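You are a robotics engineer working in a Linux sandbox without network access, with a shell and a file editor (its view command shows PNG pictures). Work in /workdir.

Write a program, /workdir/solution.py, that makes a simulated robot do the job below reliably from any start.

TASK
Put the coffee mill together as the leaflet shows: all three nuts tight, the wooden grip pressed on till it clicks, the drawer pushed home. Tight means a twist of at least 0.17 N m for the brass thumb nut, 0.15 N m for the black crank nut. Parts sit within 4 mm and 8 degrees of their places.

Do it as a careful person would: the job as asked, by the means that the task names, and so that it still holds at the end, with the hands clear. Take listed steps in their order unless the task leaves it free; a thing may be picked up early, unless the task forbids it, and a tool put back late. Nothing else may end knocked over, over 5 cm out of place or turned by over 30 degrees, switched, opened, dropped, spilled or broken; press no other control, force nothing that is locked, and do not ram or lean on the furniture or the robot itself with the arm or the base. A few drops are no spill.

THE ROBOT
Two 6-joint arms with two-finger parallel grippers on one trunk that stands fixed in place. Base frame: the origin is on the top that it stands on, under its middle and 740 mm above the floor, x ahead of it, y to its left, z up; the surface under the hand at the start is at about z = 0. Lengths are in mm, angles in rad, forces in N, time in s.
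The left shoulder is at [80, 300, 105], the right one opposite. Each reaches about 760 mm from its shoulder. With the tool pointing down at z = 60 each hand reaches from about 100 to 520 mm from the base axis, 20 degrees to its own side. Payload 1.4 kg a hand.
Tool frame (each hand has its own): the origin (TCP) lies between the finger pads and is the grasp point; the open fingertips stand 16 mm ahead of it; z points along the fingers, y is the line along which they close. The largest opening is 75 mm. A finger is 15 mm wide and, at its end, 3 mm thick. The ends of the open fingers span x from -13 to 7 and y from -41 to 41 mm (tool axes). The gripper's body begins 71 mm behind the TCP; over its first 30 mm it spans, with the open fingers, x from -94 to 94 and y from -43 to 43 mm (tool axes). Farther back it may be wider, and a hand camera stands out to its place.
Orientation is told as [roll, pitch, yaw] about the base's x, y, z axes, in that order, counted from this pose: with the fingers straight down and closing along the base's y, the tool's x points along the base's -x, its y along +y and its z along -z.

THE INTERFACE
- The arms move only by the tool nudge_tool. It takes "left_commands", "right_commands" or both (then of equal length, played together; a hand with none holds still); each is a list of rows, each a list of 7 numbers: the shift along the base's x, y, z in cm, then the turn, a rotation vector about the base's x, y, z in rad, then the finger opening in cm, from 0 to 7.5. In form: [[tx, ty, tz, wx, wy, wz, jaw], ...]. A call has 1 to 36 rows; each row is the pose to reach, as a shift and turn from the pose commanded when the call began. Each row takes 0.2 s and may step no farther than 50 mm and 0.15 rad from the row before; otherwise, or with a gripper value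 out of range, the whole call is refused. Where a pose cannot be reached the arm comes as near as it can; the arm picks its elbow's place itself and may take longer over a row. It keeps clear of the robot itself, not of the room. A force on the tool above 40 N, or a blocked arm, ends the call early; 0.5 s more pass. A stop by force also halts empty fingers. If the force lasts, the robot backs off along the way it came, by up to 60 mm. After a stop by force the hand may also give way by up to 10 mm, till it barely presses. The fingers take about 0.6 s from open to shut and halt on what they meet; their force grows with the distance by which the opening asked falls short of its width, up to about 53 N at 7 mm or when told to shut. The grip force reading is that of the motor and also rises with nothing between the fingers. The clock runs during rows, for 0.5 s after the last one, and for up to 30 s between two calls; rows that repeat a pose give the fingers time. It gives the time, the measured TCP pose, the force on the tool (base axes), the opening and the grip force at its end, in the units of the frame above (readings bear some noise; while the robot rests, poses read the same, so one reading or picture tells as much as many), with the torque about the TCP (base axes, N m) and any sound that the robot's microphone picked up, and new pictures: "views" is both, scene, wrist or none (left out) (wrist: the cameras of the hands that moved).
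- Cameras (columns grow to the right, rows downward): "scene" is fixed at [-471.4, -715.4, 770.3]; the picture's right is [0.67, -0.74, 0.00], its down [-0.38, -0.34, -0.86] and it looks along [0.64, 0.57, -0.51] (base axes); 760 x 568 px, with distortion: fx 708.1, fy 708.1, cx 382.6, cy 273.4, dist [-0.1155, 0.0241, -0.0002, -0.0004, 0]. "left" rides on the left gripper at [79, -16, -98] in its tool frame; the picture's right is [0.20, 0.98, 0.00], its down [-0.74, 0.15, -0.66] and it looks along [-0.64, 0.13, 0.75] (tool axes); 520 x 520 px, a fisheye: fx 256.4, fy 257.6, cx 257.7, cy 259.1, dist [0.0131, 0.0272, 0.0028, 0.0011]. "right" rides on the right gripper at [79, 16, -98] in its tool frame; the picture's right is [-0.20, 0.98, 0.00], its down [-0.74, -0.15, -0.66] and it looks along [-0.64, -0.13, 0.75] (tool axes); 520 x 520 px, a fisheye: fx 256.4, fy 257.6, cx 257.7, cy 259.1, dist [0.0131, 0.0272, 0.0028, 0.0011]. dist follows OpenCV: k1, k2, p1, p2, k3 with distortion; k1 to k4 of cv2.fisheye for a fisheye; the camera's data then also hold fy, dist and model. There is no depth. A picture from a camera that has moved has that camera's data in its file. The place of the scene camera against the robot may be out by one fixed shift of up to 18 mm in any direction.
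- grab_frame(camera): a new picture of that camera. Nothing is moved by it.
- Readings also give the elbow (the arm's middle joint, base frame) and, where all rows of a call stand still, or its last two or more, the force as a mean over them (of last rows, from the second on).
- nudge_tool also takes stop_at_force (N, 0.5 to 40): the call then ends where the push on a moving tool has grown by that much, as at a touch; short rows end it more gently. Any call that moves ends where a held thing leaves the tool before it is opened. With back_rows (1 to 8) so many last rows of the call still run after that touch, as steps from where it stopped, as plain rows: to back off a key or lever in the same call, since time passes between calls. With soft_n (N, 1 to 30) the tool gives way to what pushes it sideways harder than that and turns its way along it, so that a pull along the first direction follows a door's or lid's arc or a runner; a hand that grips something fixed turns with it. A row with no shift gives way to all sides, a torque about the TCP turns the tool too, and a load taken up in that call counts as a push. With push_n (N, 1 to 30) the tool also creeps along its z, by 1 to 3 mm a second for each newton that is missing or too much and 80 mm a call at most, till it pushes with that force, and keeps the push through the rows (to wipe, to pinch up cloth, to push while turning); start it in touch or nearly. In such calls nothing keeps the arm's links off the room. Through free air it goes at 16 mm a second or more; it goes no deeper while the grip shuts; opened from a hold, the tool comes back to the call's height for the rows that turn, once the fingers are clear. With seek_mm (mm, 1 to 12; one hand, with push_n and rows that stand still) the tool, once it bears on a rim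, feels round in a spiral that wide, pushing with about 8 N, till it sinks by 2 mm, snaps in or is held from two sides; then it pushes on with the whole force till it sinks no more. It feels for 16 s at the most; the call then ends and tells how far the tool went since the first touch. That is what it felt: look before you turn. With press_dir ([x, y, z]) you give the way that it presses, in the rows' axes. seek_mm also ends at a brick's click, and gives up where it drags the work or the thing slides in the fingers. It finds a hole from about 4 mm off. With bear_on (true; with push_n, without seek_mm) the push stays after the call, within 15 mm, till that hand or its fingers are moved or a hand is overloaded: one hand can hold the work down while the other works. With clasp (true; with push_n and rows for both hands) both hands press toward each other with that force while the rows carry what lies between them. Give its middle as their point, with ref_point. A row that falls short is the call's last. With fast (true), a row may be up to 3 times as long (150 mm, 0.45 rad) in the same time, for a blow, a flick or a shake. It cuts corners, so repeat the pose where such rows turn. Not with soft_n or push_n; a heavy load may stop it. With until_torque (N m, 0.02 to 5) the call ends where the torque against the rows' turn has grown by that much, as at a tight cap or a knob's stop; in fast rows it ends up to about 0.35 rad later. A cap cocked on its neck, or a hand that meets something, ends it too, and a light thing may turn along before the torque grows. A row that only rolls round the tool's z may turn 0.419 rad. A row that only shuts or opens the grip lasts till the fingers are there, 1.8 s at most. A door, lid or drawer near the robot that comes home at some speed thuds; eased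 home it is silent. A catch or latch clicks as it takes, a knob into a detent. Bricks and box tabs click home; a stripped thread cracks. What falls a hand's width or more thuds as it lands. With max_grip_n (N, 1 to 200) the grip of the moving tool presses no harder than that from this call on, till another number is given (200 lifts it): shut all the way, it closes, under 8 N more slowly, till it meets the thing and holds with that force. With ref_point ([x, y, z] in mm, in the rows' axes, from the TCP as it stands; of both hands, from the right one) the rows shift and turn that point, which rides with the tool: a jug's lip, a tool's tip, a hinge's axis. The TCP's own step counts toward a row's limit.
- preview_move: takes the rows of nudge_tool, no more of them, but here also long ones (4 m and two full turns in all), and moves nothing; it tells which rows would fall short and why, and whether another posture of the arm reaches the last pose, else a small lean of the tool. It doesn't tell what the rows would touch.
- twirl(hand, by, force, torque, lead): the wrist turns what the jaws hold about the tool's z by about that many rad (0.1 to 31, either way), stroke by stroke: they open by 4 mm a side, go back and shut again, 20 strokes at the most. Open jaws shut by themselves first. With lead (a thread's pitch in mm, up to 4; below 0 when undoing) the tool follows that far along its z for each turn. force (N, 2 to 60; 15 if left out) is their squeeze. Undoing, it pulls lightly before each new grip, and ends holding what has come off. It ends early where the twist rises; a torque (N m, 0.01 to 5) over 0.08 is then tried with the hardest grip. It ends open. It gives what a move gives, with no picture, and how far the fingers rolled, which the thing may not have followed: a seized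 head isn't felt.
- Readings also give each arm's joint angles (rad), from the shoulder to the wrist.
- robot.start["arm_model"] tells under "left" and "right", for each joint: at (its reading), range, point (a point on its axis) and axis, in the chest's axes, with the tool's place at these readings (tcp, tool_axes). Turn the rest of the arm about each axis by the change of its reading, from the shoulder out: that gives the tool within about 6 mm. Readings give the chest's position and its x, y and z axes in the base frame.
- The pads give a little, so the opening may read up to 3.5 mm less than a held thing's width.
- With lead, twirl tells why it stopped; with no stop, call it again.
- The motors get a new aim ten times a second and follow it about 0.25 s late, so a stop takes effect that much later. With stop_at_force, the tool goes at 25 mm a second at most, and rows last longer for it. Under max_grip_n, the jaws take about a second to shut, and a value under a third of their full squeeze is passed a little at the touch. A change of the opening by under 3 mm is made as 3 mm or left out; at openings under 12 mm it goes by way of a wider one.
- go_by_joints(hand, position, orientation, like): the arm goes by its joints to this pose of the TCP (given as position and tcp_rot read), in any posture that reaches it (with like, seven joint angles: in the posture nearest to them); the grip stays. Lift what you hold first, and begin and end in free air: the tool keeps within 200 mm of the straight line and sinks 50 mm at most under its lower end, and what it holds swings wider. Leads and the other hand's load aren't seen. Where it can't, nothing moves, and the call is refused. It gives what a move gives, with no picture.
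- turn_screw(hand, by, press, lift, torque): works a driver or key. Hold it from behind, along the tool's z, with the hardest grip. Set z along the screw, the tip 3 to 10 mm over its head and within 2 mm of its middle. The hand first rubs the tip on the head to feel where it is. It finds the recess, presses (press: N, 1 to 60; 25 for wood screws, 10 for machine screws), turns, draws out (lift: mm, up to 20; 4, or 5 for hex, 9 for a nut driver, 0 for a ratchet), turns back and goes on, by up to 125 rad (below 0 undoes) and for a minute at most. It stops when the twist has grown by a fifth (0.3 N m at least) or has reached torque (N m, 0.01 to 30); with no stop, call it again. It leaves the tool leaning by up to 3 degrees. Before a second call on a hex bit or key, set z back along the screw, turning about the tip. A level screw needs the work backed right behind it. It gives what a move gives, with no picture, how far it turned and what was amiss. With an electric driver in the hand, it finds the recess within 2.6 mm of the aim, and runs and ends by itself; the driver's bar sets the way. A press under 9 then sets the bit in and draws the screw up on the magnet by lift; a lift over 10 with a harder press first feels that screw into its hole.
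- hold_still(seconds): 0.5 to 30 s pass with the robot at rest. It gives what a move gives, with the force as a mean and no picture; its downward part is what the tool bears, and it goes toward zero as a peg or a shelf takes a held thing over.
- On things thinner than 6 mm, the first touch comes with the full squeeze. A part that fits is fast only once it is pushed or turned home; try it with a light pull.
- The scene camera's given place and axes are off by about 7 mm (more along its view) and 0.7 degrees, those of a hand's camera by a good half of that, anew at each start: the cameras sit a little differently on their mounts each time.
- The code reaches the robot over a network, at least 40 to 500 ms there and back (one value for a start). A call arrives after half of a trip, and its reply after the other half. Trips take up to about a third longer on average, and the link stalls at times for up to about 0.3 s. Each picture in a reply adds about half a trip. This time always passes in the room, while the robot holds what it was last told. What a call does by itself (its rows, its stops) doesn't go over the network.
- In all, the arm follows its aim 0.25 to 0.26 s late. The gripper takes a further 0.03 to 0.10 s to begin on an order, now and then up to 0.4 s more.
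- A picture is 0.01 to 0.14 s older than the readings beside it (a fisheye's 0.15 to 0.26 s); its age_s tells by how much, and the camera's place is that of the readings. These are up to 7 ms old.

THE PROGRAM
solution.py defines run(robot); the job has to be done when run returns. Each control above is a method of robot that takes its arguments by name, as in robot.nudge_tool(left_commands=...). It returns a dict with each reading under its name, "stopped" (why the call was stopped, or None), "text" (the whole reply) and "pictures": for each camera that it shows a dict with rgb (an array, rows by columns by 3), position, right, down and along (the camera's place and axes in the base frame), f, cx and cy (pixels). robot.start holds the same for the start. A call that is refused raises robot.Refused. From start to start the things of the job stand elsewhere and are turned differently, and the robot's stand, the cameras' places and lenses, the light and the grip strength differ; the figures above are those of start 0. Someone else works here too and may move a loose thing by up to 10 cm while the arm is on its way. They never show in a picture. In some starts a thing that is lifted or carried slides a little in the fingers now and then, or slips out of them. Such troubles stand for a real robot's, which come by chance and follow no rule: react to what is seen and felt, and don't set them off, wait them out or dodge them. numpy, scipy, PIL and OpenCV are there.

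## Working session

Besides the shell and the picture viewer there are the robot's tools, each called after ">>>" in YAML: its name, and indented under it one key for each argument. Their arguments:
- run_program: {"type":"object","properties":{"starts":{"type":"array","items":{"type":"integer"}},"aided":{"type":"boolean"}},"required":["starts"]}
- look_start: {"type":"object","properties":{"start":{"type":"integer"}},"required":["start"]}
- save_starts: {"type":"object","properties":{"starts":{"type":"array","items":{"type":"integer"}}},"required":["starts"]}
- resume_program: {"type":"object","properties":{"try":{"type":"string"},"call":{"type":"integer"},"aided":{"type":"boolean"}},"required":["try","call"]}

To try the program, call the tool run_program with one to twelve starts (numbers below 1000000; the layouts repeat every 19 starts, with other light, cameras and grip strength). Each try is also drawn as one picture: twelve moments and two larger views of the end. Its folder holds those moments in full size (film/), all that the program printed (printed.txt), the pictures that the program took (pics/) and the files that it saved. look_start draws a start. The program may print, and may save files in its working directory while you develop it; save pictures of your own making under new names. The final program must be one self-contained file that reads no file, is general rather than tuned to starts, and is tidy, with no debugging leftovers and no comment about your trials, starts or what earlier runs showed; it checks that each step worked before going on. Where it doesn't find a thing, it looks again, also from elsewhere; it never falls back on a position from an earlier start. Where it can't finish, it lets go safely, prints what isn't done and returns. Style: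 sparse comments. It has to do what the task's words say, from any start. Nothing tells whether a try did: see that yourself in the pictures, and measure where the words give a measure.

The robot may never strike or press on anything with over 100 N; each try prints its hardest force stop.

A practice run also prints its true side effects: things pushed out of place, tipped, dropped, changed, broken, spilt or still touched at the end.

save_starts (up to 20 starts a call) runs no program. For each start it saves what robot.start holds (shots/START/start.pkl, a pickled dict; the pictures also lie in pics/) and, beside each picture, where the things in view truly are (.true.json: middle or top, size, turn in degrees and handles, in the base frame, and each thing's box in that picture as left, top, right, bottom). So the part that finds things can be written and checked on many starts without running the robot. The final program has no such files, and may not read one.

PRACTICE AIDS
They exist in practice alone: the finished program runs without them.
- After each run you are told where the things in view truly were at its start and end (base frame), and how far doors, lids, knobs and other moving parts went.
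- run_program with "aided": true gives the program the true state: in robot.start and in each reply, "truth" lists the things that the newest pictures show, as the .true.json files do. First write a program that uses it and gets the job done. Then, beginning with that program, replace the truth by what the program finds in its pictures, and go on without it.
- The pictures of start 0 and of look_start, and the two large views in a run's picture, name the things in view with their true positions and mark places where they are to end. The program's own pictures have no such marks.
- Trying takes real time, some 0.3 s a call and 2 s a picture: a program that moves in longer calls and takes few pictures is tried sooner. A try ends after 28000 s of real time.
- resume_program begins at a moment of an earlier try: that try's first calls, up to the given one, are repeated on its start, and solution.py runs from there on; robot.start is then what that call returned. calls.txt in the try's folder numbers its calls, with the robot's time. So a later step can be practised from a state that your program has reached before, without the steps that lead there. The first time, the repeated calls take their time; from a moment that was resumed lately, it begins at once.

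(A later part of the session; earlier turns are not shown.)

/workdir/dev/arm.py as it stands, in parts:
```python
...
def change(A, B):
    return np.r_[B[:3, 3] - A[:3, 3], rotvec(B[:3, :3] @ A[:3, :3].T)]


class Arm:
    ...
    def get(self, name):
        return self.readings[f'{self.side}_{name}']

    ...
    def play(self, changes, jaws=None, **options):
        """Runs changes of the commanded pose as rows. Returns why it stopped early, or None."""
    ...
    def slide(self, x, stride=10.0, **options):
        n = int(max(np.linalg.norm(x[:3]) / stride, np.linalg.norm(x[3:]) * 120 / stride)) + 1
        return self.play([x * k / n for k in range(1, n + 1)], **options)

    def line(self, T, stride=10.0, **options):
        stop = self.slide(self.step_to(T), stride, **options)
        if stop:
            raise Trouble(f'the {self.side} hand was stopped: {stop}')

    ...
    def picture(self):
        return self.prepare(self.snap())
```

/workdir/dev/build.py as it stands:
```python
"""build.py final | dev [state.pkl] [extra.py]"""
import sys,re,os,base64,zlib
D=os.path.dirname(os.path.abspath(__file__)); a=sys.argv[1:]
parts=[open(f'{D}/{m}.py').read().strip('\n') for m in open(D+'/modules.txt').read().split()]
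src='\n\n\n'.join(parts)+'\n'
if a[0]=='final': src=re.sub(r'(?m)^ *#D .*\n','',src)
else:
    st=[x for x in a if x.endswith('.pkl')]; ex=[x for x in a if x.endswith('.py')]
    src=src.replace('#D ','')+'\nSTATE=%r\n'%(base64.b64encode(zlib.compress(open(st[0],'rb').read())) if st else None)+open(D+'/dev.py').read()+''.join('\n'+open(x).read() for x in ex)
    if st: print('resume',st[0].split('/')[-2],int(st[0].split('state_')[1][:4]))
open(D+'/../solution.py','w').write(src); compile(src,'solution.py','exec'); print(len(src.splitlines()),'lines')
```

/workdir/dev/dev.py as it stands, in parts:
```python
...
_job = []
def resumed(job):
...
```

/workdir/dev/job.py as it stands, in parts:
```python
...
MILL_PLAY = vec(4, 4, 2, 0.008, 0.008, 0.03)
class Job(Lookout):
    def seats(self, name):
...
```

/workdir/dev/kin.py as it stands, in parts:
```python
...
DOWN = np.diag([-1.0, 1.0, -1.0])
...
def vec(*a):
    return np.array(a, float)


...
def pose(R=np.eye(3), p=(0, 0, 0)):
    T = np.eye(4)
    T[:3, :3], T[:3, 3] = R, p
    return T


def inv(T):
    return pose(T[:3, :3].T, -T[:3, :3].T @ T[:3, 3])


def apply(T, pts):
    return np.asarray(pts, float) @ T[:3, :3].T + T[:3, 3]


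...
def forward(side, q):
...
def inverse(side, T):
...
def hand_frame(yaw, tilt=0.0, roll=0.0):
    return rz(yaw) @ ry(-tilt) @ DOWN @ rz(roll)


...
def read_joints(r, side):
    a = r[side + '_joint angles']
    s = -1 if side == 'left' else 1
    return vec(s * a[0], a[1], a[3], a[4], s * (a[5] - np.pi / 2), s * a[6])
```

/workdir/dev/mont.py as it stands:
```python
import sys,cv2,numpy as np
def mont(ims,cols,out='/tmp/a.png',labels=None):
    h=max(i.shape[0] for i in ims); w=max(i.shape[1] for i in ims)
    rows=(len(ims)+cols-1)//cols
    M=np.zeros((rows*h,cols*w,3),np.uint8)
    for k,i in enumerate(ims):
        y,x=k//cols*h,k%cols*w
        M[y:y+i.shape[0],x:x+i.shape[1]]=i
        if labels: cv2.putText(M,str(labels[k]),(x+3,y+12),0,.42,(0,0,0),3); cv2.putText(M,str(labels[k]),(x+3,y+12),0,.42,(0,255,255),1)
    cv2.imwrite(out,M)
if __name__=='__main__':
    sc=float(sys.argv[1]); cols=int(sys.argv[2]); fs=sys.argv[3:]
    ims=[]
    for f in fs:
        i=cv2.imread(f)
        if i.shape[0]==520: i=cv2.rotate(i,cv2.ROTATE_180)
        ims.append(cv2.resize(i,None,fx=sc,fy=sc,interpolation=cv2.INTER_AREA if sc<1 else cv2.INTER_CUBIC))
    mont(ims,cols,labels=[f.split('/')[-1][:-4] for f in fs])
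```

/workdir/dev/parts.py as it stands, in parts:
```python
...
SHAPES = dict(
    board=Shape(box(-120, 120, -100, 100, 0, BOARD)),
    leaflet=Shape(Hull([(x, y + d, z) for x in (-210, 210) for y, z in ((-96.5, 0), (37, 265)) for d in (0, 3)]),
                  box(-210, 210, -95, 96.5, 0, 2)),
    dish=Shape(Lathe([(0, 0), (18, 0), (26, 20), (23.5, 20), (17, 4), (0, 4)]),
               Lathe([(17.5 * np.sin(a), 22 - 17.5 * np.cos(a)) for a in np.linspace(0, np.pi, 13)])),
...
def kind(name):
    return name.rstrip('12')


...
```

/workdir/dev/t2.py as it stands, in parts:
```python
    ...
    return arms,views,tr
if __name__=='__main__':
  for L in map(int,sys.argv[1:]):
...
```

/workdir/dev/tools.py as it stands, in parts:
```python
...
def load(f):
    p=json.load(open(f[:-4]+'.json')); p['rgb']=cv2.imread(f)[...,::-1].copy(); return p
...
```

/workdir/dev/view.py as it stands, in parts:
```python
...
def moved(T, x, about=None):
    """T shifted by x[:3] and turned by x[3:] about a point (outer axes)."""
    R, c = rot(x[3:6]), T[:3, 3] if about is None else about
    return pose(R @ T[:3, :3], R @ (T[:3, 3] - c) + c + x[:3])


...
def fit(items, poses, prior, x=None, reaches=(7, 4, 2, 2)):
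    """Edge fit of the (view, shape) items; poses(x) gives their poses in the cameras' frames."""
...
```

```bash
cd /workdir/runs/014_start3 && cat log.txt | cut -c1-330;  python ../../dev/mont.py 0.7 5 $(ls o*.png | head -20)
```

```text
[179] locate nut1 [(0.47 2.10 0) (0.47 2.10 0) (0.47 2.10 0) (0.47 2.00 0)]
[179] plan nut1 left 2.05 14.73 14.67
[182] pre-grasp nut1 0.49 [ 0.76 -3.27  0.37][ 0.4  0.4 -0.1]
[192] gripped nut1 23.50 24.80 [ 0.2  -3.2   0.45][-0.7 -0.1  0. ]
[195] measure nut1 [-0.23  0.39  2.17 -0.01 -0.01 -0.01 -1.37  0.28 -1.93  0.   -0.01  0.  ] [0.06 0.32 0.48 0.29 0.53] [ 48 159 765 117  82] [0.07 0.05 0.09][27.5 10.9 35.6]
[197] measure nut1 [-0.63 -0.79 -0.19  0.    0.   -0.    0.21  0.06 -0.24 -0.   -0.01  0.  ] [0.06 0.35 0.48 0.32 0.5 ] [ 54 161 758  74  80] [0.07 0.05 0.07][18.2  8.  22.5]
[202] ---- checkpoint hover
[203] down stopped in row 6 (left hand): the force on the tool changed by as much as was asked; the commanded pose now lies on the row's line, as far along as the tool got [-1.75  2.7   6.11][0.5 0.2 0.1] [-0.50 0.90 0.40] [-0.84  0.31  1.48][ 63.1  -6.4 -34.1]
[204] measure nut1 [-0.5  -0.17 -0.07  0.    0.   -0.    0.2  -0.02 -0.18  0.   -0.01 -0.  ] [0.06 0.32 0.45 0.33 0.53] [ 56 148 765  59  80] [0.07 0.05 0.07][18.1  7.9 22.5]
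[204] [([342.00 -51.00 18.00] [8.00 27.00] -25.00 0 {}) ([309.00 25.00 107.00] [97.00 116.00] 91.00 1 {})] [([269.00 72.00 118.00] [62.00 173.00] -149.00 0 {}) ([185.00 -182.00 17.00] [8.00 25.00] -90.00 0 {})] [([269.00 72.00 110.00] [84.00 136.00] 131.00 0 {}) ([277.00 -110.00 15.00] [8.00 21.00] -90.00 0 {})]
[205] turn None [1.45 4.26 5.77] [-2.90 2.60 0.40] [-0.04 -0.05 0.07] 0.02 23.50 [([312.00 27.00 107.00] [97.00 116.00] 55.00 1 {})] [([269.00 71.00 49.00] [0.00 97.00] -93.00 0 {})]
[206] turn None [4.79 1.02 5.8 ] [-2.40 1.50 4.30] [0.05 0.00 0.05] 0.68 23.50 [([317.00 25.00 107.00] [97.00 116.00] 17.00 1 {})] [([269.00 71.00 49.00] [0.00 97.00] -93.00 0 {})]
[207] turn None [ 5.14 -2.72  5.34] [-2.80 1.70 5.50] [0.08 0.03 0.09] 1.32 23.50 [([318.00 21.00 107.00] [97.00 117.00] -20.00 1 {})] [([269.00 71.00 49.00] [0.00 97.00] -93.00 0 {})]
[208] measure nut1 [ 0.62 -0.04 -1.65 -0.01 -0.    0.01  0.19  0.07 -0.23 -0.    0.03  0.  ] [0.   0.27 0.48 0.39 0.6 ] [  2 108 714 273  84] [0.07 0.06 0.08][17.8  7.5 22.1]
[208] measured 0 [ 4.42 -2.65  6.82] [-1.70 2.10 5.50] [0.08 0.01 0.06] 1.34 23.50 [([318.00 20.00 107.00] [97.00 117.00] -22.00 2 {})] [([269.00 71.00 49.00] [0.00 97.00] -93.00 0 {})]
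[210] back 0 [-3.89 -1.54  5.93] [0.00 0.60 -0.60] [-0.08 0.01 -0.05] -0.58 33.70 [] [([269.00 71.00 49.00] [0.00 97.00] -93.00 0 {})]
[213] grip 0 [-1.31  1.12  6.89] [-2.00 3.20 -1.80] [-0.07 -0.05 -0.04] -0.63 0.00 [] [([269.00 71.00 49.00] [0.00 97.00] -93.00 0 {})]
[214] turn None [-0.99  3.51  6.55] [-1.40 1.20 -0.70] [0.02 -0.02 0.05] -0.03 0.00 [] [([269.00 71.00 49.00] [0.00 97.00] -93.00 0 {})]
[215] turn None [2.32 3.06 6.52] [-2.10 2.90 0.90] [-0.01 -0.04 0.04] 0.61 0.00 [] [([269.00 71.00 49.00] [0.00 97.00] -93.00 0 {})]
[216] turn None [5.33 2.62 6.02] [-2.70 2.20 6.00] [0.07 0.01 0.03] 1.28 0.00 [] [([269.00 71.00 49.00] [0.00 97.00] -93.00 0 {})]
[217] measure nut1 [ 0.78  0.27  0.23 -0.   -0.    0.    0.87 -0.03  0.27 -0.   -0.02 -0.  ] [0.07 0.26 0.49 0.39 0.09] [  6 109 721 261  84] [0.07 0.06 0.08][22.3  9.4 26.2]
[217] measured 0 [4.46 2.36 5.05] [-3.50 2.70 6.00] [0.07 -0.02 0.06] 1.30 0.00 [] [([269.00 71.00 49.00] [0.00 97.00] -93.00 0 {})]
[219] back 0 [-3.78 -0.96  3.96] [-0.50 0.60 0.00] [0.01 0.01 -0.04] -0.62 34.00 [] [([269.00 71.00 49.00] [0.00 97.00] -93.00 0 {})]
[226] grip 0 [-1.69  0.3   4.51] [2.10 -3.80 1.00] [0.00 0.02 0.00] -0.66 5.10 [] [([269.00 71.00 49.00] [0.00 97.00] -93.00 0 {})]
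[227] turn None [-0.94  1.05  3.78] [2.40 -3.50 4.10] [0.04 0.04 0.07] -0.04 5.40 [] [([269.00 71.00 49.00] [0.00 97.00] -93.00 0 {})]
[228] turn None [0.02 0.91 3.11] [1.20 -1.60 4.80] [-0.01 0.02 0.09] 0.59 5.40 [] [([269.00 71.00 49.00] [0.00 97.00] -93.00 0 {})]
[229] turn None [2.04 1.36 2.47] [-1.30 0.40 2.90] [0.04 0.02 0.09] 1.27 5.40 [] [([269.00 71.00 49.00] [0.00 97.00] -93.00 0 {})]
[230] measure nut1 [ 0.12 -0.05  0.43 -0.   -0.    0.   -0.23 -0.   -0.02  0.   -0.01 -0.  ] [0.03 0.25 0.49 0.33 0.05] [  4 106 727 251  83] [0.07 0.06 0.07][26.6 10.5 26.7]
[230] measured 0 [1.5  0.81 2.01] [-2.80 2.40 -0.40] [0.06 0.03 0.06] 1.28 5.10 [] [([269.00 71.00 49.00] [0.00 97.00] -93.00 0 {})]
[232] back 0 [-1.32 -2.1   1.26] [-2.90 3.00 -1.90] [-0.05 0.01 -0.04] -0.63 34.30 [] [([269.00 71.00 49.00] [0.00 97.00] -93.00 0 {})]
[235] grip 0 [-0.15  0.87  2.04] [2.40 -3.80 3.60] [0.00 0.05 -0.04] -0.69 5.10 [] [([269.00 71.00 49.00] [0.00 97.00] -93.00 0 {})]
[236] turn None [-1.31  0.31  1.48] [-3.30 2.10 -0.40] [-0.01 0.05 0.06] -0.09 5.40 [] [([269.00 71.00 49.00] [0.00 97.00] -93.00 0 {})]
[237] turn None [0.07 1.43 1.2 ] [2.20 -2.70 5.60] [-0.05 0.07 0.11] 0.55 5.40 [] [([269.00 71.00 49.00] [0.00 97.00] -93.00 0 {})]
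[238] turn None [1.84 1.93 0.35] [-3.70 1.90 2.70] [0.04 0.06 0.11] 1.22 5.40 [] [([269.00 71.00 49.00] [0.00 97.00] -93.00 0 {})]
[239] measure nut1 [-0.34  0.11 -0.48  0.01  0.01 -0.01  1.52  0.04  0.32 -0.    0.01  0.  ] [0.05 0.24 0.48 0.34 0.11] [  8 103 722 211  88] [0.06 0.06 0.07][19.3  9.4 25.7]
[239] measured 0 [3.45 3.48 0.78] [-1.90 2.00 2.20] [0.03 0.06 0.06] 1.24 5.40 [] [([269.00 71.00 49.00] [0.00 97.00] -93.00 0 {})]
[241] back 0 [ 0.7  -0.97 -0.44] [-0.40 -0.60 0.30] [-0.04 -0.02 -0.03] -0.67 34.30 [] [([269.00 71.00 49.00] [0.00 97.00] -93.00 0 {})]
[248] grip 0 [ 5.03 -0.82  0.96] [1.10 -1.30 0.90] [0.00 -0.02 0.03] -0.70 0.00 [] [([269.00 71.00 49.00] [0.00 97.00] -93.00 0 {})]
[248] ---- checkpoint end
```

```bash
cd /workdir/dev && cat > x2.py <<'EOF'
def _run(robot):
    job = Job(robot); _job.append(job); rng = np.random.default_rng(1); out = []
    for arm in job.arms:
        arm.play([vec(-10, 0, 12, 0, 0, 0), vec(-20, 0, 40, 0, -0.12, 0), vec(-30, 0, 70, 0, -0.24, 0)])
    for arm in job.arms:
        s = 1 if arm.side == 'right' else -1
        for T0 in (pose(hand_frame(-s * .3, .3), (330, -s * 400, 150)),):
            r = robot.go_by_joints(hand=arm.side, position=T0[:3, 3].tolist(), orientation=Rotation.from_matrix(T0[:3, :3] @ DOWN).as_euler('xyz').tolist())
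            job.readings.update(r); cmd = T0; q0 = inverse(arm.side, T0)
            def go(qs, **kw):
                nonlocal cmd
                Ts = [forward(arm.side, q) for q in qs]
                arm.play([change(cmd, T) for T in Ts], **kw); cmd = Ts[-1]
                out.append((arm.side, qs, arm.q, arm.get('contact_force'), arm.get('torque'), job.readings['clock'], read_joints(job.readings, arm.side)))
            go([q0])
            # all joints together, small steps up and down
            size = vec(1, 1, 1, 2, 2, 2) * 1e-3; q = q0
            for d in [1] * 16 + [-1] * 22 + [0] * 4 + [2] * 12 + [0] * 2 + [-4] * 8 + [8] * 5 + [-20] * 3:
                q = q + d * size * vec(1, 1, -1, 1, 1, 1); go([q])
            for k in range(60):
                n = rng.choice([1, 2, 5]); q1 = q0 + rng.normal(size=6) * rng.choice([.005, .015, .03]) * vec(1, 1, 1, 1.5, 1.5, 1.5)
                qs = list(np.linspace(q, q1, max(n, int(np.abs(q1 - q).max() / .03) + 1) + 1)[1:]); q = q1; go(qs)
    pickle.dump(out, open('fr.pkl', 'wb'))
EOF
python build.py dev x2.py
```

```text
1692 lines
```

>>> run_program:
  starts: [3,5]
  aided: true

```text
start 3: the program ran to its end; ended at 279 s after 270 calls; force stops 0; side effects: none; picture: runs/015_start3/film.png
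truly, at the start (base frame, mm): coffee mill body middle [269.0, 71.0, 49.0], turned -93.0 degrees; ring burr middle [225.0, 187.0, 16.0], turned 28.0 degrees; burr spindle middle [230.0, 295.0, 64.0], turned -90.0 degrees; copper hopper middle [360.0, 247.0, 34.0], turned 150.0 degrees; spindle bush middle [185.0, -182.0, 17.0], turned -90.0 degrees; hopper cover middle [277.0, -110.0, 15.0], turned -90.0 degrees; mill crank middle [340.0, -177.0, 23.0], turned -90.0 degrees; brass washer middle [280.0, -245.0, 18.0], turned -90.0 degrees; grounds drawer middle [172.0, 389.0, 30.0], turned 175.0 degrees; brass thumb nut middle [342.0, -51.0, 18.0], turned -25.0 degrees; brass thumb nut middle [227.0, -184.0, 18.0], turned 37.0 degrees; black crank nut middle [282.0, -46.0, 20.0], turned -9.0 degrees; wooden crank grip middle [406.0, -174.0, 13.0], turned -83.0 degrees; table football ball middle [354.0, -357.0, 22.0], turned 106.0 degrees; small ball dish middle [354.0, -357.0, 10.0], turned -74.0 degrees; burr board middle [280.0, 300.0, 17.0], turned -90.0 degrees
truly, at the end (base frame, mm): coffee mill body middle [269.0, 71.0, 49.0], turned -93.0 degrees; ring burr middle [225.0, 187.0, 16.0], turned 28.0 degrees; burr spindle middle [230.0, 295.0, 64.0], turned -90.0 degrees; copper hopper middle [360.0, 247.0, 34.0], turned 150.0 degrees; spindle bush middle [185.0, -182.0, 17.0], turned -90.0 degrees; hopper cover middle [277.0, -110.0, 15.0], turned -90.0 degrees; mill crank middle [340.0, -177.0, 23.0], turned -90.0 degrees; brass washer middle [280.0, -245.0, 18.0], turned -90.0 degrees; grounds drawer middle [172.0, 389.0, 30.0], turned 175.0 degrees; brass thumb nut middle [227.0, -184.0, 18.0], turned 37.0 degrees; black crank nut middle [282.0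, -46.0, 20.0], turned -9.0 degrees; wooden crank grip middle [406.0, -174.0, 13.0], turned -83.0 degrees; table football ball middle [354.0, -357.0, 22.0], turned 106.0 degrees; small ball dish middle [354.0, -357.0, 10.0], turned -74.0 degrees; red-striped towel middle [346.0, 521.0, 20.0], its own corners [[441.0, 598.0, 2.0], [374.0, 513.0, 1.0], [283.0, 443.0, 1.0], [299.0, 630.0, 1.0]], 24% lying open; burr board middle [280.0, 300.0, 17.0], turned -90.0 degrees

start 5: the program ran to its end; ended at 274 s after 270 calls; force stops 0; side effects: none; picture: runs/015_start5/film.png
truly, at the start (base frame, mm): coffee mill body middle [319.0, 115.0, 49.0], turned -23.0 degrees; ring burr middle [269.0, 248.0, 16.0], turned 17.0 degrees; burr spindle middle [280.0, 345.0, 64.0], turned -90.0 degrees; copper hopper middle [404.0, 398.0, 34.0], turned -157.0 degrees; spindle bush middle [233.0, -161.0, 17.0], turned 87.0 degrees; hopper cover middle [325.0, -64.0, 15.0], turned -92.0 degrees; mill crank middle [420.0, -105.0, 20.0], turned 36.0 degrees; brass washer middle [323.0, -199.0, 18.0], turned -92.0 degrees; grounds drawer middle [219.0, 433.0, 30.0], turned 75.0 degrees; brass thumb nut middle [262.0, -43.0, 18.0], turned 42.0 degrees; brass thumb nut middle [262.0, -87.0, 18.0], turned -92.0 degrees; black crank nut middle [247.0, -206.0, 20.0], turned 10.0 degrees; wooden crank grip middle [338.0, -145.0, 21.0], turned 78.0 degrees; table football ball middle [341.0, -307.0, 22.0], turned 64.0 degrees; small ball dish middle [341.0, -307.0, 10.0], turned -116.0 degrees; burr board middle [330.0, 350.0, 17.0], turned -90.0 degrees
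truly, at the end (base frame, mm): coffee mill body middle [319.0, 115.0, 49.0], turned -23.0 degrees; ring burr middle [269.0, 248.0, 16.0], turned 17.0 degrees; burr spindle middle [280.0, 345.0, 64.0], turned -90.0 degrees; copper hopper middle [404.0, 398.0, 34.0], turned -157.0 degrees; hopper cover middle [325.0, -64.0, 15.0], turned -92.0 degrees; mill crank middle [420.0, -105.0, 20.0], turned 36.0 degrees; brass washer middle [323.0, -199.0, 18.0], turned -92.0 degrees; grounds drawer middle [219.0, 433.0, 30.0], turned 75.0 degrees; brass thumb nut middle [262.0, -43.0, 18.0], turned 42.0 degrees; brass thumb nut middle [262.0, -87.0, 18.0], turned -92.0 degrees; wooden crank grip middle [338.0, -145.0, 21.0], turned 78.0 degrees; table football ball middle [341.0, -307.0, 22.0], turned 64.0 degrees; small ball dish middle [341.0, -307.0, 10.0], turned -116.0 degrees; burr board middle [330.0, 350.0, 17.0], turned -90.0 degrees; red-striped towel middle [396.0, 571.0, 20.0], its own corners [[491.0, 648.0, 2.0], [424.0, 563.0, 1.0], [333.0, 493.0, 1.0], [349.0, 680.0, 1.0]], 24% lying open; crank board middle [326.0, -114.0, 10.0], turned -92.0 degrees
```

```bash
cd /workdir/dev && python -c "import matplotlib" 2>&1; cat > t10.py <<'EOF'
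from off import *
def plot(series,h=170,w=930,lim=None,label=''):
    im=np.full((h,w,3),255,np.uint8); lim=lim or max(np.abs(s).max() for s in series)*1.05
    cv2.line(im,(0,h//2),(w,h//2),(200,200,200))
    for s,c in zip(series,[(0,0,255),(255,0,0),(0,160,0),(0,0,0)]):
        P=np.c_[np.linspace(3,w-3,len(s)),h/2-s/lim*h/2].astype(np.int32); cv2.polylines(im,[P],False,c,1,cv2.LINE_AA)
        for p in P: cv2.circle(im,tuple(map(int,p)),2,c,-1)
    cv2.putText(im,'%s lim %.1f'%(label,lim),(3,12),0,.45,(0,0,0)); cv2.rectangle(im,(0,0),(w-1,h-1),(0,0,0)); return im
if __name__=='__main__':
  ims=[]
  for j in range(6):
    for f,side in (('3','right'),('5','left')):
        d=[o for o in pickle.load(open(f'../runs/015_start{f}/fr.pkl','rb')) if o[0]==side]
        c=np.array([o[1][-1] for o in d]); m=np.array([o[2] for o in d]); dq=np.diff(c,axis=0,prepend=c[:1])
        ims.append(plot([(m-c)[:,j]*1e3,np.clip(dq[:,j]*1e3,-15,15)],lim=16,label=f'{f} {side} j{j+1} red=meas-cmd blue=step'))
  mont(ims,2)
EOF
OMP_NUM_THREADS=1 python t10.py
```

```text
Traceback (most recent call last):
  File "<string>", line 1, in <module>
    import matplotlib
ModuleNotFoundError: No module named 'matplotlib'
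```

View /tmp/a.png

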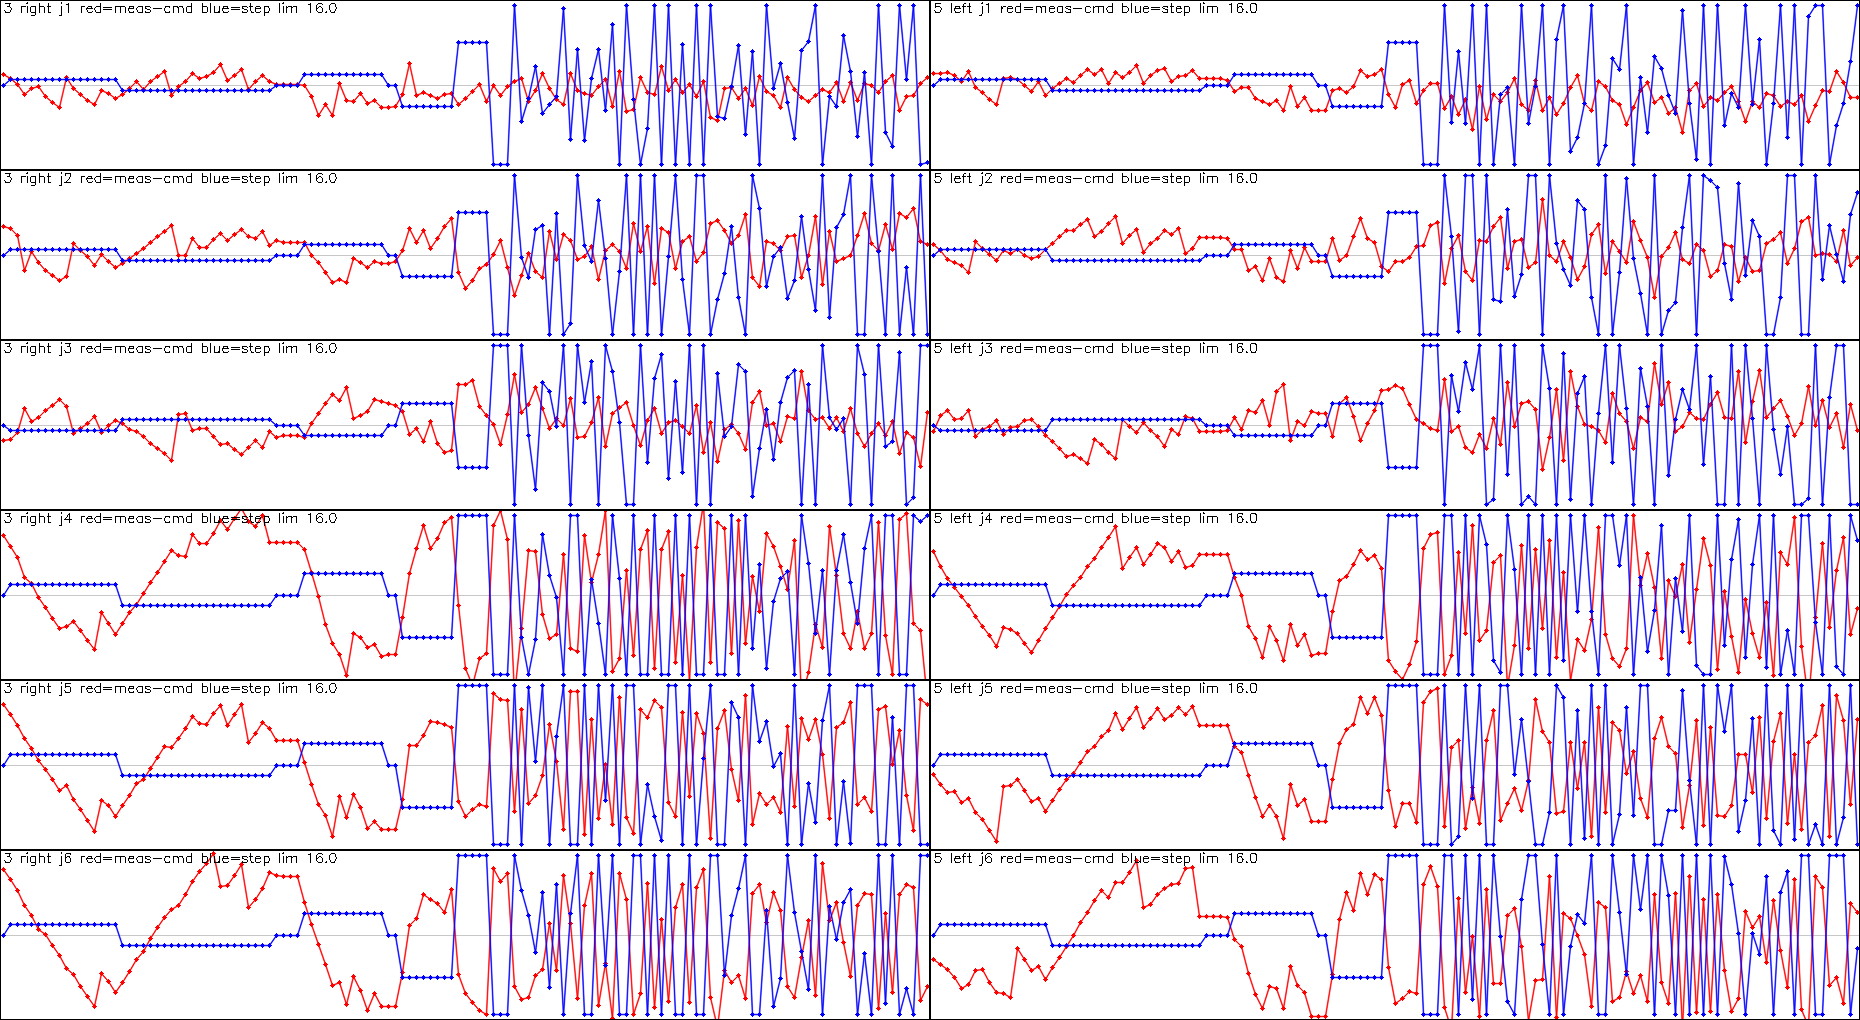

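```bash
cd /workdir/dev && cp t10.py plot.py && cat > t10.py <<'EOF'
from plot import *
def jac(side,q):
    T=forward(side,q); return np.array([change(T,forward(side,q+1e-5*e))/1e-5 for e in np.eye(6)]).T*vec(1e-3,1e-3,1e-3,1,1,1)[:,None]
for f in '35':
  for side in('right','left'):
    d=[o for o in pickle.load(open(f'../runs/015_start{f}/fr.pkl','rb')) if o[0]==side]
    c=np.array([o[1][-1] for o in d]); m=np.array([o[2] for o in d]); e=m-c
    tau=np.array([jac(side,o[2]).T@np.r_[o[3],o[4]] for o in d])
    out=[]
    for j in range(6):
        A=np.c_[tau[:,j],np.ones(len(d))]; k=np.linalg.lstsq(A,e[:,j],rcond=None)[0]; out.append('K=%.0f b=%.1f r=%.1f/%.1f'%(1/k[0],k[1]*1e3,(e[:,j]-A@k).std()*1e3,e[:,j].std()*1e3))
    print(f,side,out)
    if f=='3' and side=='right':
        print((np.diff(m[:58],axis=0)*1e3).round(1).T[[0,1,2,3]]); print((np.array([o[6] for o in d])-m)[:5]*1e3)
        print(tau[:58,1].round(2)); print((e[:58,1]*1e3).round(1))
EOF
OMP_NUM_THREADS=1 python t10.py
```

```text
3 right ['K=425 b=-1.0 r=2.1/2.2', 'K=-407 b=1.0 r=3.4/3.5', 'K=510 b=0.4 r=3.0/3.5', 'K=-153 b=0.2 r=9.5/10.2', 'K=-121 b=0.3 r=8.4/8.5', 'K=7 b=-0.9 r=6.8/9.4']
[[ 0.2 -0.1 -0.8  2.1  1.3 -0.9  0.   0.   6.6 -1.2 -0.1  0.   0.1  3.7  0.5  0.  -0.1  0.   0.3 -2.5  0.5  0.   0.  -5.6  0.8 -0.1  0.5 -2.  -0.5 -0.2  0.4 -3.9  0.
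   0.  -4.7  0.5  0.1 -2.2 -0.5 -0.1  0.   0.   1.9 -0.1 -1.6  4.1  0.   7.9 -1.2  1.9  3.5  0.1  2.6  0.7  0.   0.1 -1.8]
 [ 0.7 -0.4 -5.6  4.5 -1.  -0.4  0.   0.   1.8  7.1 -0.3  0.  -0.8  3.1 -0.4  0.  -0.4  0.  -0.2 -0.   0.2  0.   0.   0.2 -6.7 -1.   2.1 -2.7 -0.9  0.5  0.2 -2.3  0.
   0.  -2.3 -1.3  0.4 -3.8  1.  -0.4  0.   0.   1.9 -0.4  0.6  0.2  0.   2.6  1.4  6.6  1.2  1.   3.2  1.6  0.   0.4 -1.8]
 [-0.7  0.3  3.4 -3.3 -0.4  0.4  0.   0.  -2.3 -6.1 -0.1  0.   0.4 -4.1  0.4  0.   0.3  0.   0.6  0.  -0.2  0.   0.  -0.2  9.6  1.2 -2.2  1.4  1.  -0.5 -0.6  1.1  0.
   0.   2.3  2.3 -0.3  4.  -1.   0.3  0.   0.  -2.5  0.8 -0.2 -0.1 -0.4 -3.1  0.5 -7.9 -1.5 -1.2  0.2 -2.4 -0.4 -0.3  2.9]
 [-0.   0.  -1.8  0.8 -0.6  0.   0.   0.   2.4  3.   0.4  0.   0.4  8.8 -0.   0.   0.   0.  -0.4  0.  -0.   0.   0.   0.1 -2.9 -2.1  2.1 -3.6 -2.1 -0.   0.3 -3.5  0.
   0.  -4.5 -2.9 -0.  -7.   0.1  0.   0.   0.   2.6 -0.4 -0.4 -1.2  0.4  1.8  0.2 11.9  3.2  2.2  4.5  1.8  0.4 -0.  -1.1]]
[[ 0.1   0.58 -0.18 -0.95  0.37 -0.65]
 [-0.14 -0.13  0.5  -0.92  0.3  -0.88]
 [-0.02  0.22  0.16 -0.94  0.33 -0.77]
 [ 0.83  0.84  0.77  0.83  0.74 -0.  ]
 [-0.3  -0.69  0.11  0.02  0.62 -0.1 ]]
[-0.15  0.11 -0.11 -0.    0.61  0.34 -0.19  0.   -0.29  0.01  0.49  0.27  0.44 -0.11  0.17 -0.06 -0.12  0.05 -0.07 -0.14 -0.2   0.09  0.01  0.06 -0.43 -0.27 -0.42  0.24
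 -0.26 -0.22  0.27  0.11 -0.35 -0.14 -0.3  -0.25 -0.2   0.21 -0.51 -0.14 -0.35 -0.12 -0.21 -0.15 -0.21  0.1   0.41  0.67  0.21  0.57  0.32  0.35  0.34  0.5   0.2   0.32
  0.4  -0.05]
[ 5.4  5.1  3.7 -2.9  0.6 -1.4 -2.9 -3.9 -4.9 -4.   2.1  0.8 -0.2 -2.   0.1 -1.3 -2.3 -1.6 -0.6  0.2  1.2  2.4  3.4  4.4  5.6 -0.  -0.1  3.   1.3  1.5  2.9  4.1  2.8
  3.8  4.8  3.5  3.1  4.5  1.7  2.7  2.4  2.4  2.4  2.3 -0.1 -1.4 -3.3 -5.2 -4.6 -5.2 -0.6 -1.4 -2.4 -1.3 -1.7 -1.7 -1.3  0.9]
3 left ['K=232 b=-1.1 r=2.7/2.8', 'K=-522 b=0.7 r=3.3/3.4', 'K=582 b=0.8 r=3.3/3.6', 'K=-153 b=-0.4 r=7.9/8.7', 'K=-162 b=-0.1 r=8.6/8.6', 'K=7 b=-1.3 r=6.9/10.7']
5 right ['K=373 b=-1.3 r=2.3/2.4', 'K=-315 b=0.9 r=3.3/3.5', 'K=549 b=0.5 r=3.5/3.8', 'K=-135 b=0.2 r=8.9/9.8', 'K=-114 b=-0.6 r=7.9/8.0', 'K=7 b=-0.8 r=6.3/10.0']
5 left ['K=352 b=-1.3 r=2.7/2.7', 'K=-1395 b=1.0 r=3.2/3.2', 'K=1005 b=0.7 r=3.8/3.9', 'K=-192 b=-1.2 r=8.2/8.7', 'K=-146 b=-0.4 r=8.2/8.2', 'K=8 b=-2.8 r=6.6/9.1']
```

```bash
cd /workdir/dev && python - <<'EOF'
s=open('x2.py').read()
a=s.index("            # all joints together"); b=s.index("    pickle.dump(out")
s=s[:a]+'''            q = q0
            for j, n, size in [(1, 1, .01)] * 2 + [(1, 5, .01), (1, 15, .01), (1, 3, .004), (2, 3, .01), (0, 3, .01), (3, 3, .02), (4, 3, .02), (5, 3, .2)]:
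                for d in (1, 1, 1, -1, -1, -1):
                    q = arm.q; go([q])
                    q1 = q + np.eye(6)[j] * d * size; go(list(np.linspace(q, q1, n + 1)[1:]))
'''+s[b:]
open('x2.py','w').write(s)
EOF
python build.py dev x2.py
```

```text
1690 lines
```

>>> run_program:
  starts: [3]
  aided: true

```text
start 3: the program ran to its end; ended at 277 s after 246 calls; force stops 0; side effects: none; picture: runs/016_start3/film.png
truly, at the start (base frame, mm): coffee mill body middle [269.0, 71.0, 49.0], turned -93.0 degrees; ring burr middle [225.0, 187.0, 16.0], turned 28.0 degrees; burr spindle middle [230.0, 295.0, 64.0], turned -90.0 degrees; copper hopper middle [360.0, 247.0, 34.0], turned 150.0 degrees; spindle bush middle [185.0, -182.0, 17.0], turned -90.0 degrees; hopper cover middle [277.0, -110.0, 15.0], turned -90.0 degrees; mill crank middle [340.0, -177.0, 23.0], turned -90.0 degrees; brass washer middle [280.0, -245.0, 18.0], turned -90.0 degrees; grounds drawer middle [172.0, 389.0, 30.0], turned 175.0 degrees; brass thumb nut middle [342.0, -51.0, 18.0], turned -25.0 degrees; brass thumb nut middle [227.0, -184.0, 18.0], turned 37.0 degrees; black crank nut middle [282.0, -46.0, 20.0], turned -9.0 degrees; wooden crank grip middle [406.0, -174.0, 13.0], turned -83.0 degrees; table football ball middle [354.0, -357.0, 22.0], turned 106.0 degrees; small ball dish middle [354.0, -357.0, 10.0], turned -74.0 degrees; burr board middle [280.0, 300.0, 17.0], turned -90.0 degrees
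truly, at the end (base frame, mm): coffee mill body middle [269.0, 71.0, 49.0], turned -93.0 degrees; ring burr middle [225.0, 187.0, 16.0], turned 28.0 degrees; burr spindle middle [230.0, 295.0, 64.0], turned -90.0 degrees; copper hopper middle [360.0, 247.0, 34.0], turned 150.0 degrees; spindle bush middle [185.0, -182.0, 17.0], turned -90.0 degrees; hopper cover middle [277.0, -110.0, 15.0], turned -90.0 degrees; mill crank middle [340.0, -177.0, 23.0], turned -90.0 degrees; brass washer middle [280.0, -245.0, 18.0], turned -90.0 degrees; grounds drawer middle [172.0, 389.0, 30.0], turned 175.0 degrees; brass thumb nut middle [227.0, -184.0, 18.0], turned 37.0 degrees; black crank nut middle [282.0, -46.0, 20.0], turned -9.0 degrees; wooden crank grip middle [406.0, -174.0, 13.0], turned -83.0 degrees; table football ball middle [354.0, -357.0, 22.0], turned 106.0 degrees; small ball dish middle [354.0, -357.0, 10.0], turned -74.0 degrees; burr board middle [280.0, 300.0, 17.0], turned -90.0 degrees; red-striped towel middle [346.0, 521.0, 20.0], its own corners [[441.0, 598.0, 2.0], [374.0, 513.0, 1.0], [283.0, 443.0, 1.0], [299.0, 630.0, 1.0]], 24% lying open
```

```bash
cd /workdir/dev && cat > t10.py <<'EOF'
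from plot import *
d=[o for o in pickle.load(open(f'../runs/016_start3/fr.pkl','rb')) if o[0]=='right']
c=np.array([o[1][-1] for o in d]); m=np.array([o[2] for o in d]); e=m-c
np.set_printoptions(precision=1,floatmode='fixed')
for k in range(1,len(d),2):
    if (k//2)%6 in (0,1,3,4): print(len(d[k+1][1]),'e0',e[k-1]*1e3,'centre',(m[k]-m[k-1])*1e3,'step',(m[k+1]-m[k])*1e3)
EOF
OMP_NUM_THREADS=1 python t10.py
```

```text
1 e0 [ 1.0  2.5 -1.5  8.5 10.4  9.4] centre [-0.7  0.8 -0.5  0.7  0.4  1.2] step [-2.0  4.6  0.2  0.1 -0.1 -1.0]
1 e0 [-2.7 -4.6 -0.2  0.8  0.4  0.2] centre [-0.1 -0.4  0.3  0.0 -0.0 -0.1] step [ 1.0  7.9  1.6 -1.5  0.4 -0.1]
1 e0 [ 2.2 -1.0 -2.0  2.0  0.7  1.0] centre [-1.5  0.2 -0.6  0.5 -2.4 -1.4] step [ 3.0 -3.9 -0.9 -0.3  2.3  2.0]
1 e0 [ 1.5  6.3 -1.5  0.2 -0.1  0.6] centre [ 1.0 -1.9  1.6 -1.7 -0.3 -0.9] step [ 1.0 -0.8 -2.2  1.0 -0.1 -0.0]
1 e0 [ 0.8  7.9 -1.3  0.4 -0.5 -1.1] centre [ 0.0 -0.1  0.9 -0.8  0.0  0.0] step [-3.0  5.1 -0.3  0.2 -1.8 -0.0]
1 e0 [-3.0 -5.0  0.6 -0.5 -1.8 -0.0] centre [ 1.0 -0.4  0.0  0.3  2.3  1.0] step [-2.2  3.1  2.9 -0.9 -1.8 -0.2]
1 e0 [-1.4 -6.5  2.4  1.1  0.5  0.5] centre [ 0.0  0.0 -0.4  0.4  0.0  0.0] step [-2.0 -8.7  1.7 -2.0 -0.7 -0.9]
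1 e0 [-2.0  1.3  1.3 -1.6 -0.7 -0.9] centre [ 0.0  1.8 -1.5  1.7 -0.2 -0.9] step [-1.1 -6.5  0.5 -1.1 -0.1  1.0]
5 e0 [ 0.3  3.1  0.2 -0.4  2.0  1.3] centre [-0.9 -0.4  0.4  0.0 -0.3 -0.9] step [-3.0  9.1  3.9  0.0 -1.2  0.8]
5 e0 [-3.9 -1.3  4.3  0.1 -1.4 -0.1] centre [ 0.5  0.2 -0.6  0.4  0.1  0.4] step [-1.8  7.5  3.6  0.8  0.1 -1.9]
5 e0 [-1.0 -7.7  3.3 -0.6 -1.5  0.9] centre [-1.4  0.2 -0.6  0.4 -0.1 -0.4] step [ 1.9 -9.4 -0.1  0.4  1.6 -0.0]
5 e0 [ 0.4  0.8 -0.7  0.8  1.5 -0.5] centre [-0.2  0.4  0.4 -0.8 -0.1 -0.2] step [-0.4  0.3 -5.0 -0.2 -0.3 -0.3]
15 e0 [ 2.7  2.0 -1.0 -0.1  2.1  1.7] centre [ 1.9  0.0  0.4 -0.4 -0.0 -0.1] step [-3.0  6.8  0.8 -0.5 -2.0 -1.0]
15 e0 [-1.1 -3.2  1.2 -0.9 -2.0 -1.1] centre [ 0.1  1.9 -2.0  2.1  0.1  0.0] step [-0.3  1.1  4.6 -1.7  0.1 -0.3]
15 e0 [ 1.5 -7.4  3.4  0.0  0.6  1.4] centre [ 0.0  0.0 -0.4  0.4  0.0  0.0] step [ 3.6 -6.7  2.5 -0.9  1.9  0.7]
15 e0 [ 3.6  3.3  2.1 -0.5  1.9  0.7] centre [-1.2  0.1  0.3 -0.3 -2.6 -2.1] step [ 4.8 -2.8 -1.4  1.1  2.3  1.7]
3 e0 [ 1.3  6.7 -1.2 -0.5 -0.4 -0.6] centre [ 0.0  0.9 -0.1  0.3  0.1  0.0] step [ 1.2 -0.4  3.4 -1.0  0.4  1.2]
3 e0 [ 1.3 -3.6  3.3 -0.7  0.5  1.2] centre [ 0.0  0.6  0.5  0.9  0.1 -0.0] step [-2.0 -0.4  1.9 -0.4 -2.5 -1.9]
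3 e0 [-0.2 -3.6  2.5  1.1  0.1 -0.2] centre [-0.2 -0.7  1.1 -0.4 -0.1 -0.2] step [-0.3  0.2 -1.0  0.8 -0.1 -0.3]
3 e0 [-0.6  3.4  0.1  0.4 -0.1 -0.6] centre [-0.1 -0.4  0.8 -0.4  0.5  1.8] step [0.0 0.0 0.0 0.0 0.0 0.0]
3 e0 [-0.5  3.8  0.2  0.0 -0.1 -0.4] centre [-0.5 -1.6  3.9 -2.3 -0.1 -0.5] step [-3.7  2.9  2.7  1.5 -1.9 -0.8]
3 e0 [-4.2  1.3 -3.4 -0.8 -2.0 -1.2] centre [ 1.1 -0.4  0.0  0.3  2.3  1.0] step [-3.8 -2.2  9.6 -0.3 -0.6  0.1]
3 e0 [ 1.0  0.6  1.4 -0.1  0.7  0.8] centre [-0.2  1.1  0.0  0.9  0.0 -0.2] step [ 1.9 -0.5 -8.1 -0.4  0.6 -0.0]
3 e0 [ 1.7  0.6  1.9  0.5  0.6 -0.2] centre [-0.2 -0.1 -1.8 -0.1 -0.1 -0.2] step [ 1.4  0.5 -6.4 -1.1 -0.4 -0.5]
3 e0 [3.3 1.4 1.2 0.3 1.8 0.4] centre [-1.3 -0.3  0.2  0.1 -2.3 -1.3] step [ 7.6  1.9 -1.1  0.2  0.2  0.6]
3 e0 [-3.7  1.6 -0.9  0.3 -2.1 -0.7] centre [0.0 0.0 0.0 0.0 0.0 0.0] step [ 7.1 -1.2  0.4 -0.2 -0.0  0.1]
3 e0 [-1.6  0.4  0.8 -1.2 -0.1 -0.5] centre [-0.5 -0.2  0.2  0.0 -0.1 -0.4] step [-7.4 -0.8 -0.1  0.8  0.4  1.5]
3 e0 [ 2.1 -1.0  0.2  0.8  0.3  1.1] centre [ 0.7 -0.2 -0.2  0.4  0.2  0.6] step [-8.4  0.9 -1.6  0.8 -0.6 -2.3]
3 e0 [ 2.9 -0.9  2.5 -1.6  0.7  2.8] centre [ 0.3 -0.1 -0.3  0.4  0.1  0.3] step [-0.2  2.0 -0.4 12.5 -0.5 -0.4]
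3 e0 [ 0.1  1.9 -0.7 -7.1 -0.4 -0.1] centre [-0.7  0.9 -0.2  1.3 -0.1 -0.7] step [ 1.4 -2.8  4.1  3.7  2.3  0.4]
3 e0 [-0.9  2.6 -1.5 -7.9 -2.7 -1.1] centre [ 0.3 -0.2  0.5 -0.4  0.1  0.3] step [ 0.5 -0.0  0.4 -8.3 -0.5 -0.4]
3 e0 [ 0.8 -0.2  0.9 11.3 -0.4 -0.1] centre [ 0.2 -0.8  0.9 -1.1  1.0  0.2] step [ 0.6  3.4 -3.4 -5.0  0.9  0.6]
3 e0 [ 0.7 -1.4  2.3 10.1 -0.7 -1.2] centre [-0.9  0.7  0.9 -1.6  0.3  1.1] step [ 1.2 -0.2  1.1 -1.4 11.8 -0.8]
3 e0 [ 0.3  0.5  2.0 -3.0 -7.9  0.3] centre [-0.3  0.1  0.3 -0.4 -0.1 -0.3] step [ 1.5  2.4 -1.9  2.9 15.5  1.4]
3 e0 [-0.2  0.0  1.0 -0.7 -8.5 -2.2] centre [-0.0  0.1 -0.1  0.1  0.5  1.9] step [ -3.6   0.4   0.8  -0.6 -15.4  -1.5]
3 e0 [-3.6  0.5  0.7 -0.5  5.1  0.4] centre [ 1.0 -0.4  0.4  0.0  0.2  1.0] step [ -2.2  -0.7   1.0  -1.7 -13.4  -1.1]
3 e0 [-0.7  1.0  0.4  1.2  6.4  1.2] centre [ 0.3 -0.1  0.1  0.0  0.1  0.3] step [ -0.8   1.2  -1.0   0.2  -1.0 176.1]
3 e0 [ -0.5   1.1  -0.8   0.2  -0.9 -23.6] centre [ 0.3 -0.4  0.5 -0.4  0.5 10.0] step [  0.8  -0.7   0.6  -0.7  -0.2 167.5]
3 e0 [  1.0   0.4  -0.6   1.2   1.3 -20.3] centre [-1.2  1.1 -0.9  0.5 -1.1  6.8] step [   2.1   -1.9    2.1   -1.4    1.2 -188.6]
3 e0 [ 0.9 -0.7  1.2 -0.8  0.1 18.2] centre [ 0.2  0.4 -0.2  0.4  0.5 -5.6] step [   0.5   -0.0   -0.9    1.1   -0.3 -170.1]
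```

```bash
cd /workdir/dev && cat > x2.py <<'EOF'
def _run(robot):
    job = resumed(Job(robot)); arm = job.arms[1]; rng = np.random.default_rng(0); out = []; w = job.world
    mill = w.things['body']; seats = dict(w.fitted, body=np.eye(4)); seats = {k: seats[k] for k in ('hopper', 'body')}
    arm.slide(vec(0, 0, 10, 0, 0, 0)); x0 = None
    moves = [vec(0, 0, 0)] * 2 + [vec(0, 0, .3)] * 10 + [vec(0, 0, -1)] * 8 + [vec(.5, 0, 0)] * 10 + [vec(0, -.5, 0)] * 10 + [vec(0, 0, .02)] * 4
    for d in moves:
        arm.play([np.r_[d, 0, 0, 0]]); q1 = arm.q
        view = arm.picture(); inward = inv(view.C); about = apply(mill, (47, 47, 97))
        f = fit([(view, SHAPES[kind(n)]) for n in seats], lambda x: [inward @ moved(mill, x, about) @ s for s in seats.values()], MILL_PLAY * 3, reaches=(6, 3, 2, 2))
        p = apply(arm.tool, (0, 0, 15))
        out.append((d, p, p - f.x[:3], f.x, arm.q, q1))
    pickle.dump(out, open('fr.pkl', 'wb'))
EOF
python build.py dev ../runs/014_start3/state_0202_hover.pkl x2.py
```

```text
resume 014_start3 202
1681 lines
```

>>> resume_program:
  try: "014_start3"
  call: 202
  aided: true

```text
start 3: the program ran to its end; ended at 475 s after 89 calls; force stops 0; side effects: mill nut1 is still touched; picture: runs/017_start3/film.png
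truly, at the start (base frame, mm): coffee mill body middle [269.0, 71.0, 49.0], turned -93.0 degrees; ring burr middle [225.0, 187.0, 16.0], turned 28.0 degrees; burr spindle middle [230.0, 295.0, 64.0], turned -90.0 degrees; copper hopper middle [360.0, 247.0, 34.0], turned 150.0 degrees; spindle bush middle [185.0, -182.0, 17.0], turned -90.0 degrees; hopper cover middle [277.0, -110.0, 15.0], turned -90.0 degrees; mill crank middle [340.0, -177.0, 23.0], turned -90.0 degrees; brass washer middle [280.0, -245.0, 18.0], turned -90.0 degrees; grounds drawer middle [172.0, 389.0, 30.0], turned 175.0 degrees; brass thumb nut middle [342.0, -51.0, 18.0], turned -25.0 degrees; brass thumb nut middle [227.0, -184.0, 18.0], turned 37.0 degrees; black crank nut middle [282.0, -46.0, 20.0], turned -9.0 degrees; wooden crank grip middle [406.0, -174.0, 13.0], turned -83.0 degrees; table football ball middle [354.0, -357.0, 22.0], turned 106.0 degrees; small ball dish middle [354.0, -357.0, 10.0], turned -74.0 degrees; burr board middle [280.0, 300.0, 17.0], turned -90.0 degrees
truly, at the end (base frame, mm): coffee mill body middle [269.0, 71.0, 49.0], turned -93.0 degrees; ring burr middle [269.0, 72.0, 92.0], turned 54.0 degrees; burr spindle middle [269.0, 72.0, 118.0], turned -149.0 degrees; copper hopper middle [269.0, 72.0, 110.0], turned 131.0 degrees; spindle bush middle [185.0, -182.0, 17.0], turned -90.0 degrees; hopper cover middle [277.0, -110.0, 15.0], turned -90.0 degrees; mill crank middle [340.0, -177.0, 23.0], turned -90.0 degrees; brass washer middle [280.0, -245.0, 18.0], turned -90.0 degrees; grounds drawer middle [172.0, 389.0, 30.0], turned 175.0 degrees; brass thumb nut middle [342.0, -51.0, 18.0], turned -25.0 degrees; brass thumb nut middle [315.0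, 17.0, 117.0], turned 91.0 degrees; black crank nut middle [282.0, -46.0, 20.0], turned -9.0 degrees; wooden crank grip middle [406.0, -174.0, 13.0], turned -83.0 degrees; crank board middle [280.0, -160.0, 10.0], turned -90.0 degrees; coffee mill leaflet middle [568.0, 74.0, 133.0], turned -91.0 degrees; table football ball middle [354.0, -357.0, 22.0], turned 106.0 degrees
```

```bash
cd /workdir/dev && cat > t10.py <<'EOF'
from plot import *
d=pickle.load(open(f'../runs/017_start3/fr.pkl','rb'))
c=np.cumsum([o[0] for o in d],0); r=np.array([o[1] for o in d]); v=np.array([o[2] for o in d])
mont([plot([c[:,j],r[:,j]-r[0,j],v[:,j]-v[0,j]],h=260,lim=6,label='xyz'[j]+' red cmd, blue read, green seen') for j in range(3)],1)
print(np.array([o[4]-o[5] for o in d]).std(0)*1e3, (r-v).std(0), np.diff(r-v,axis=0).std(0))
EOF
OMP_NUM_THREADS=1 python t10.py
```

```text
[0.43 0.52 0.71 0.72 0.59 0.37] [0.59 0.51 0.18] [0.28 0.27 0.12]
```

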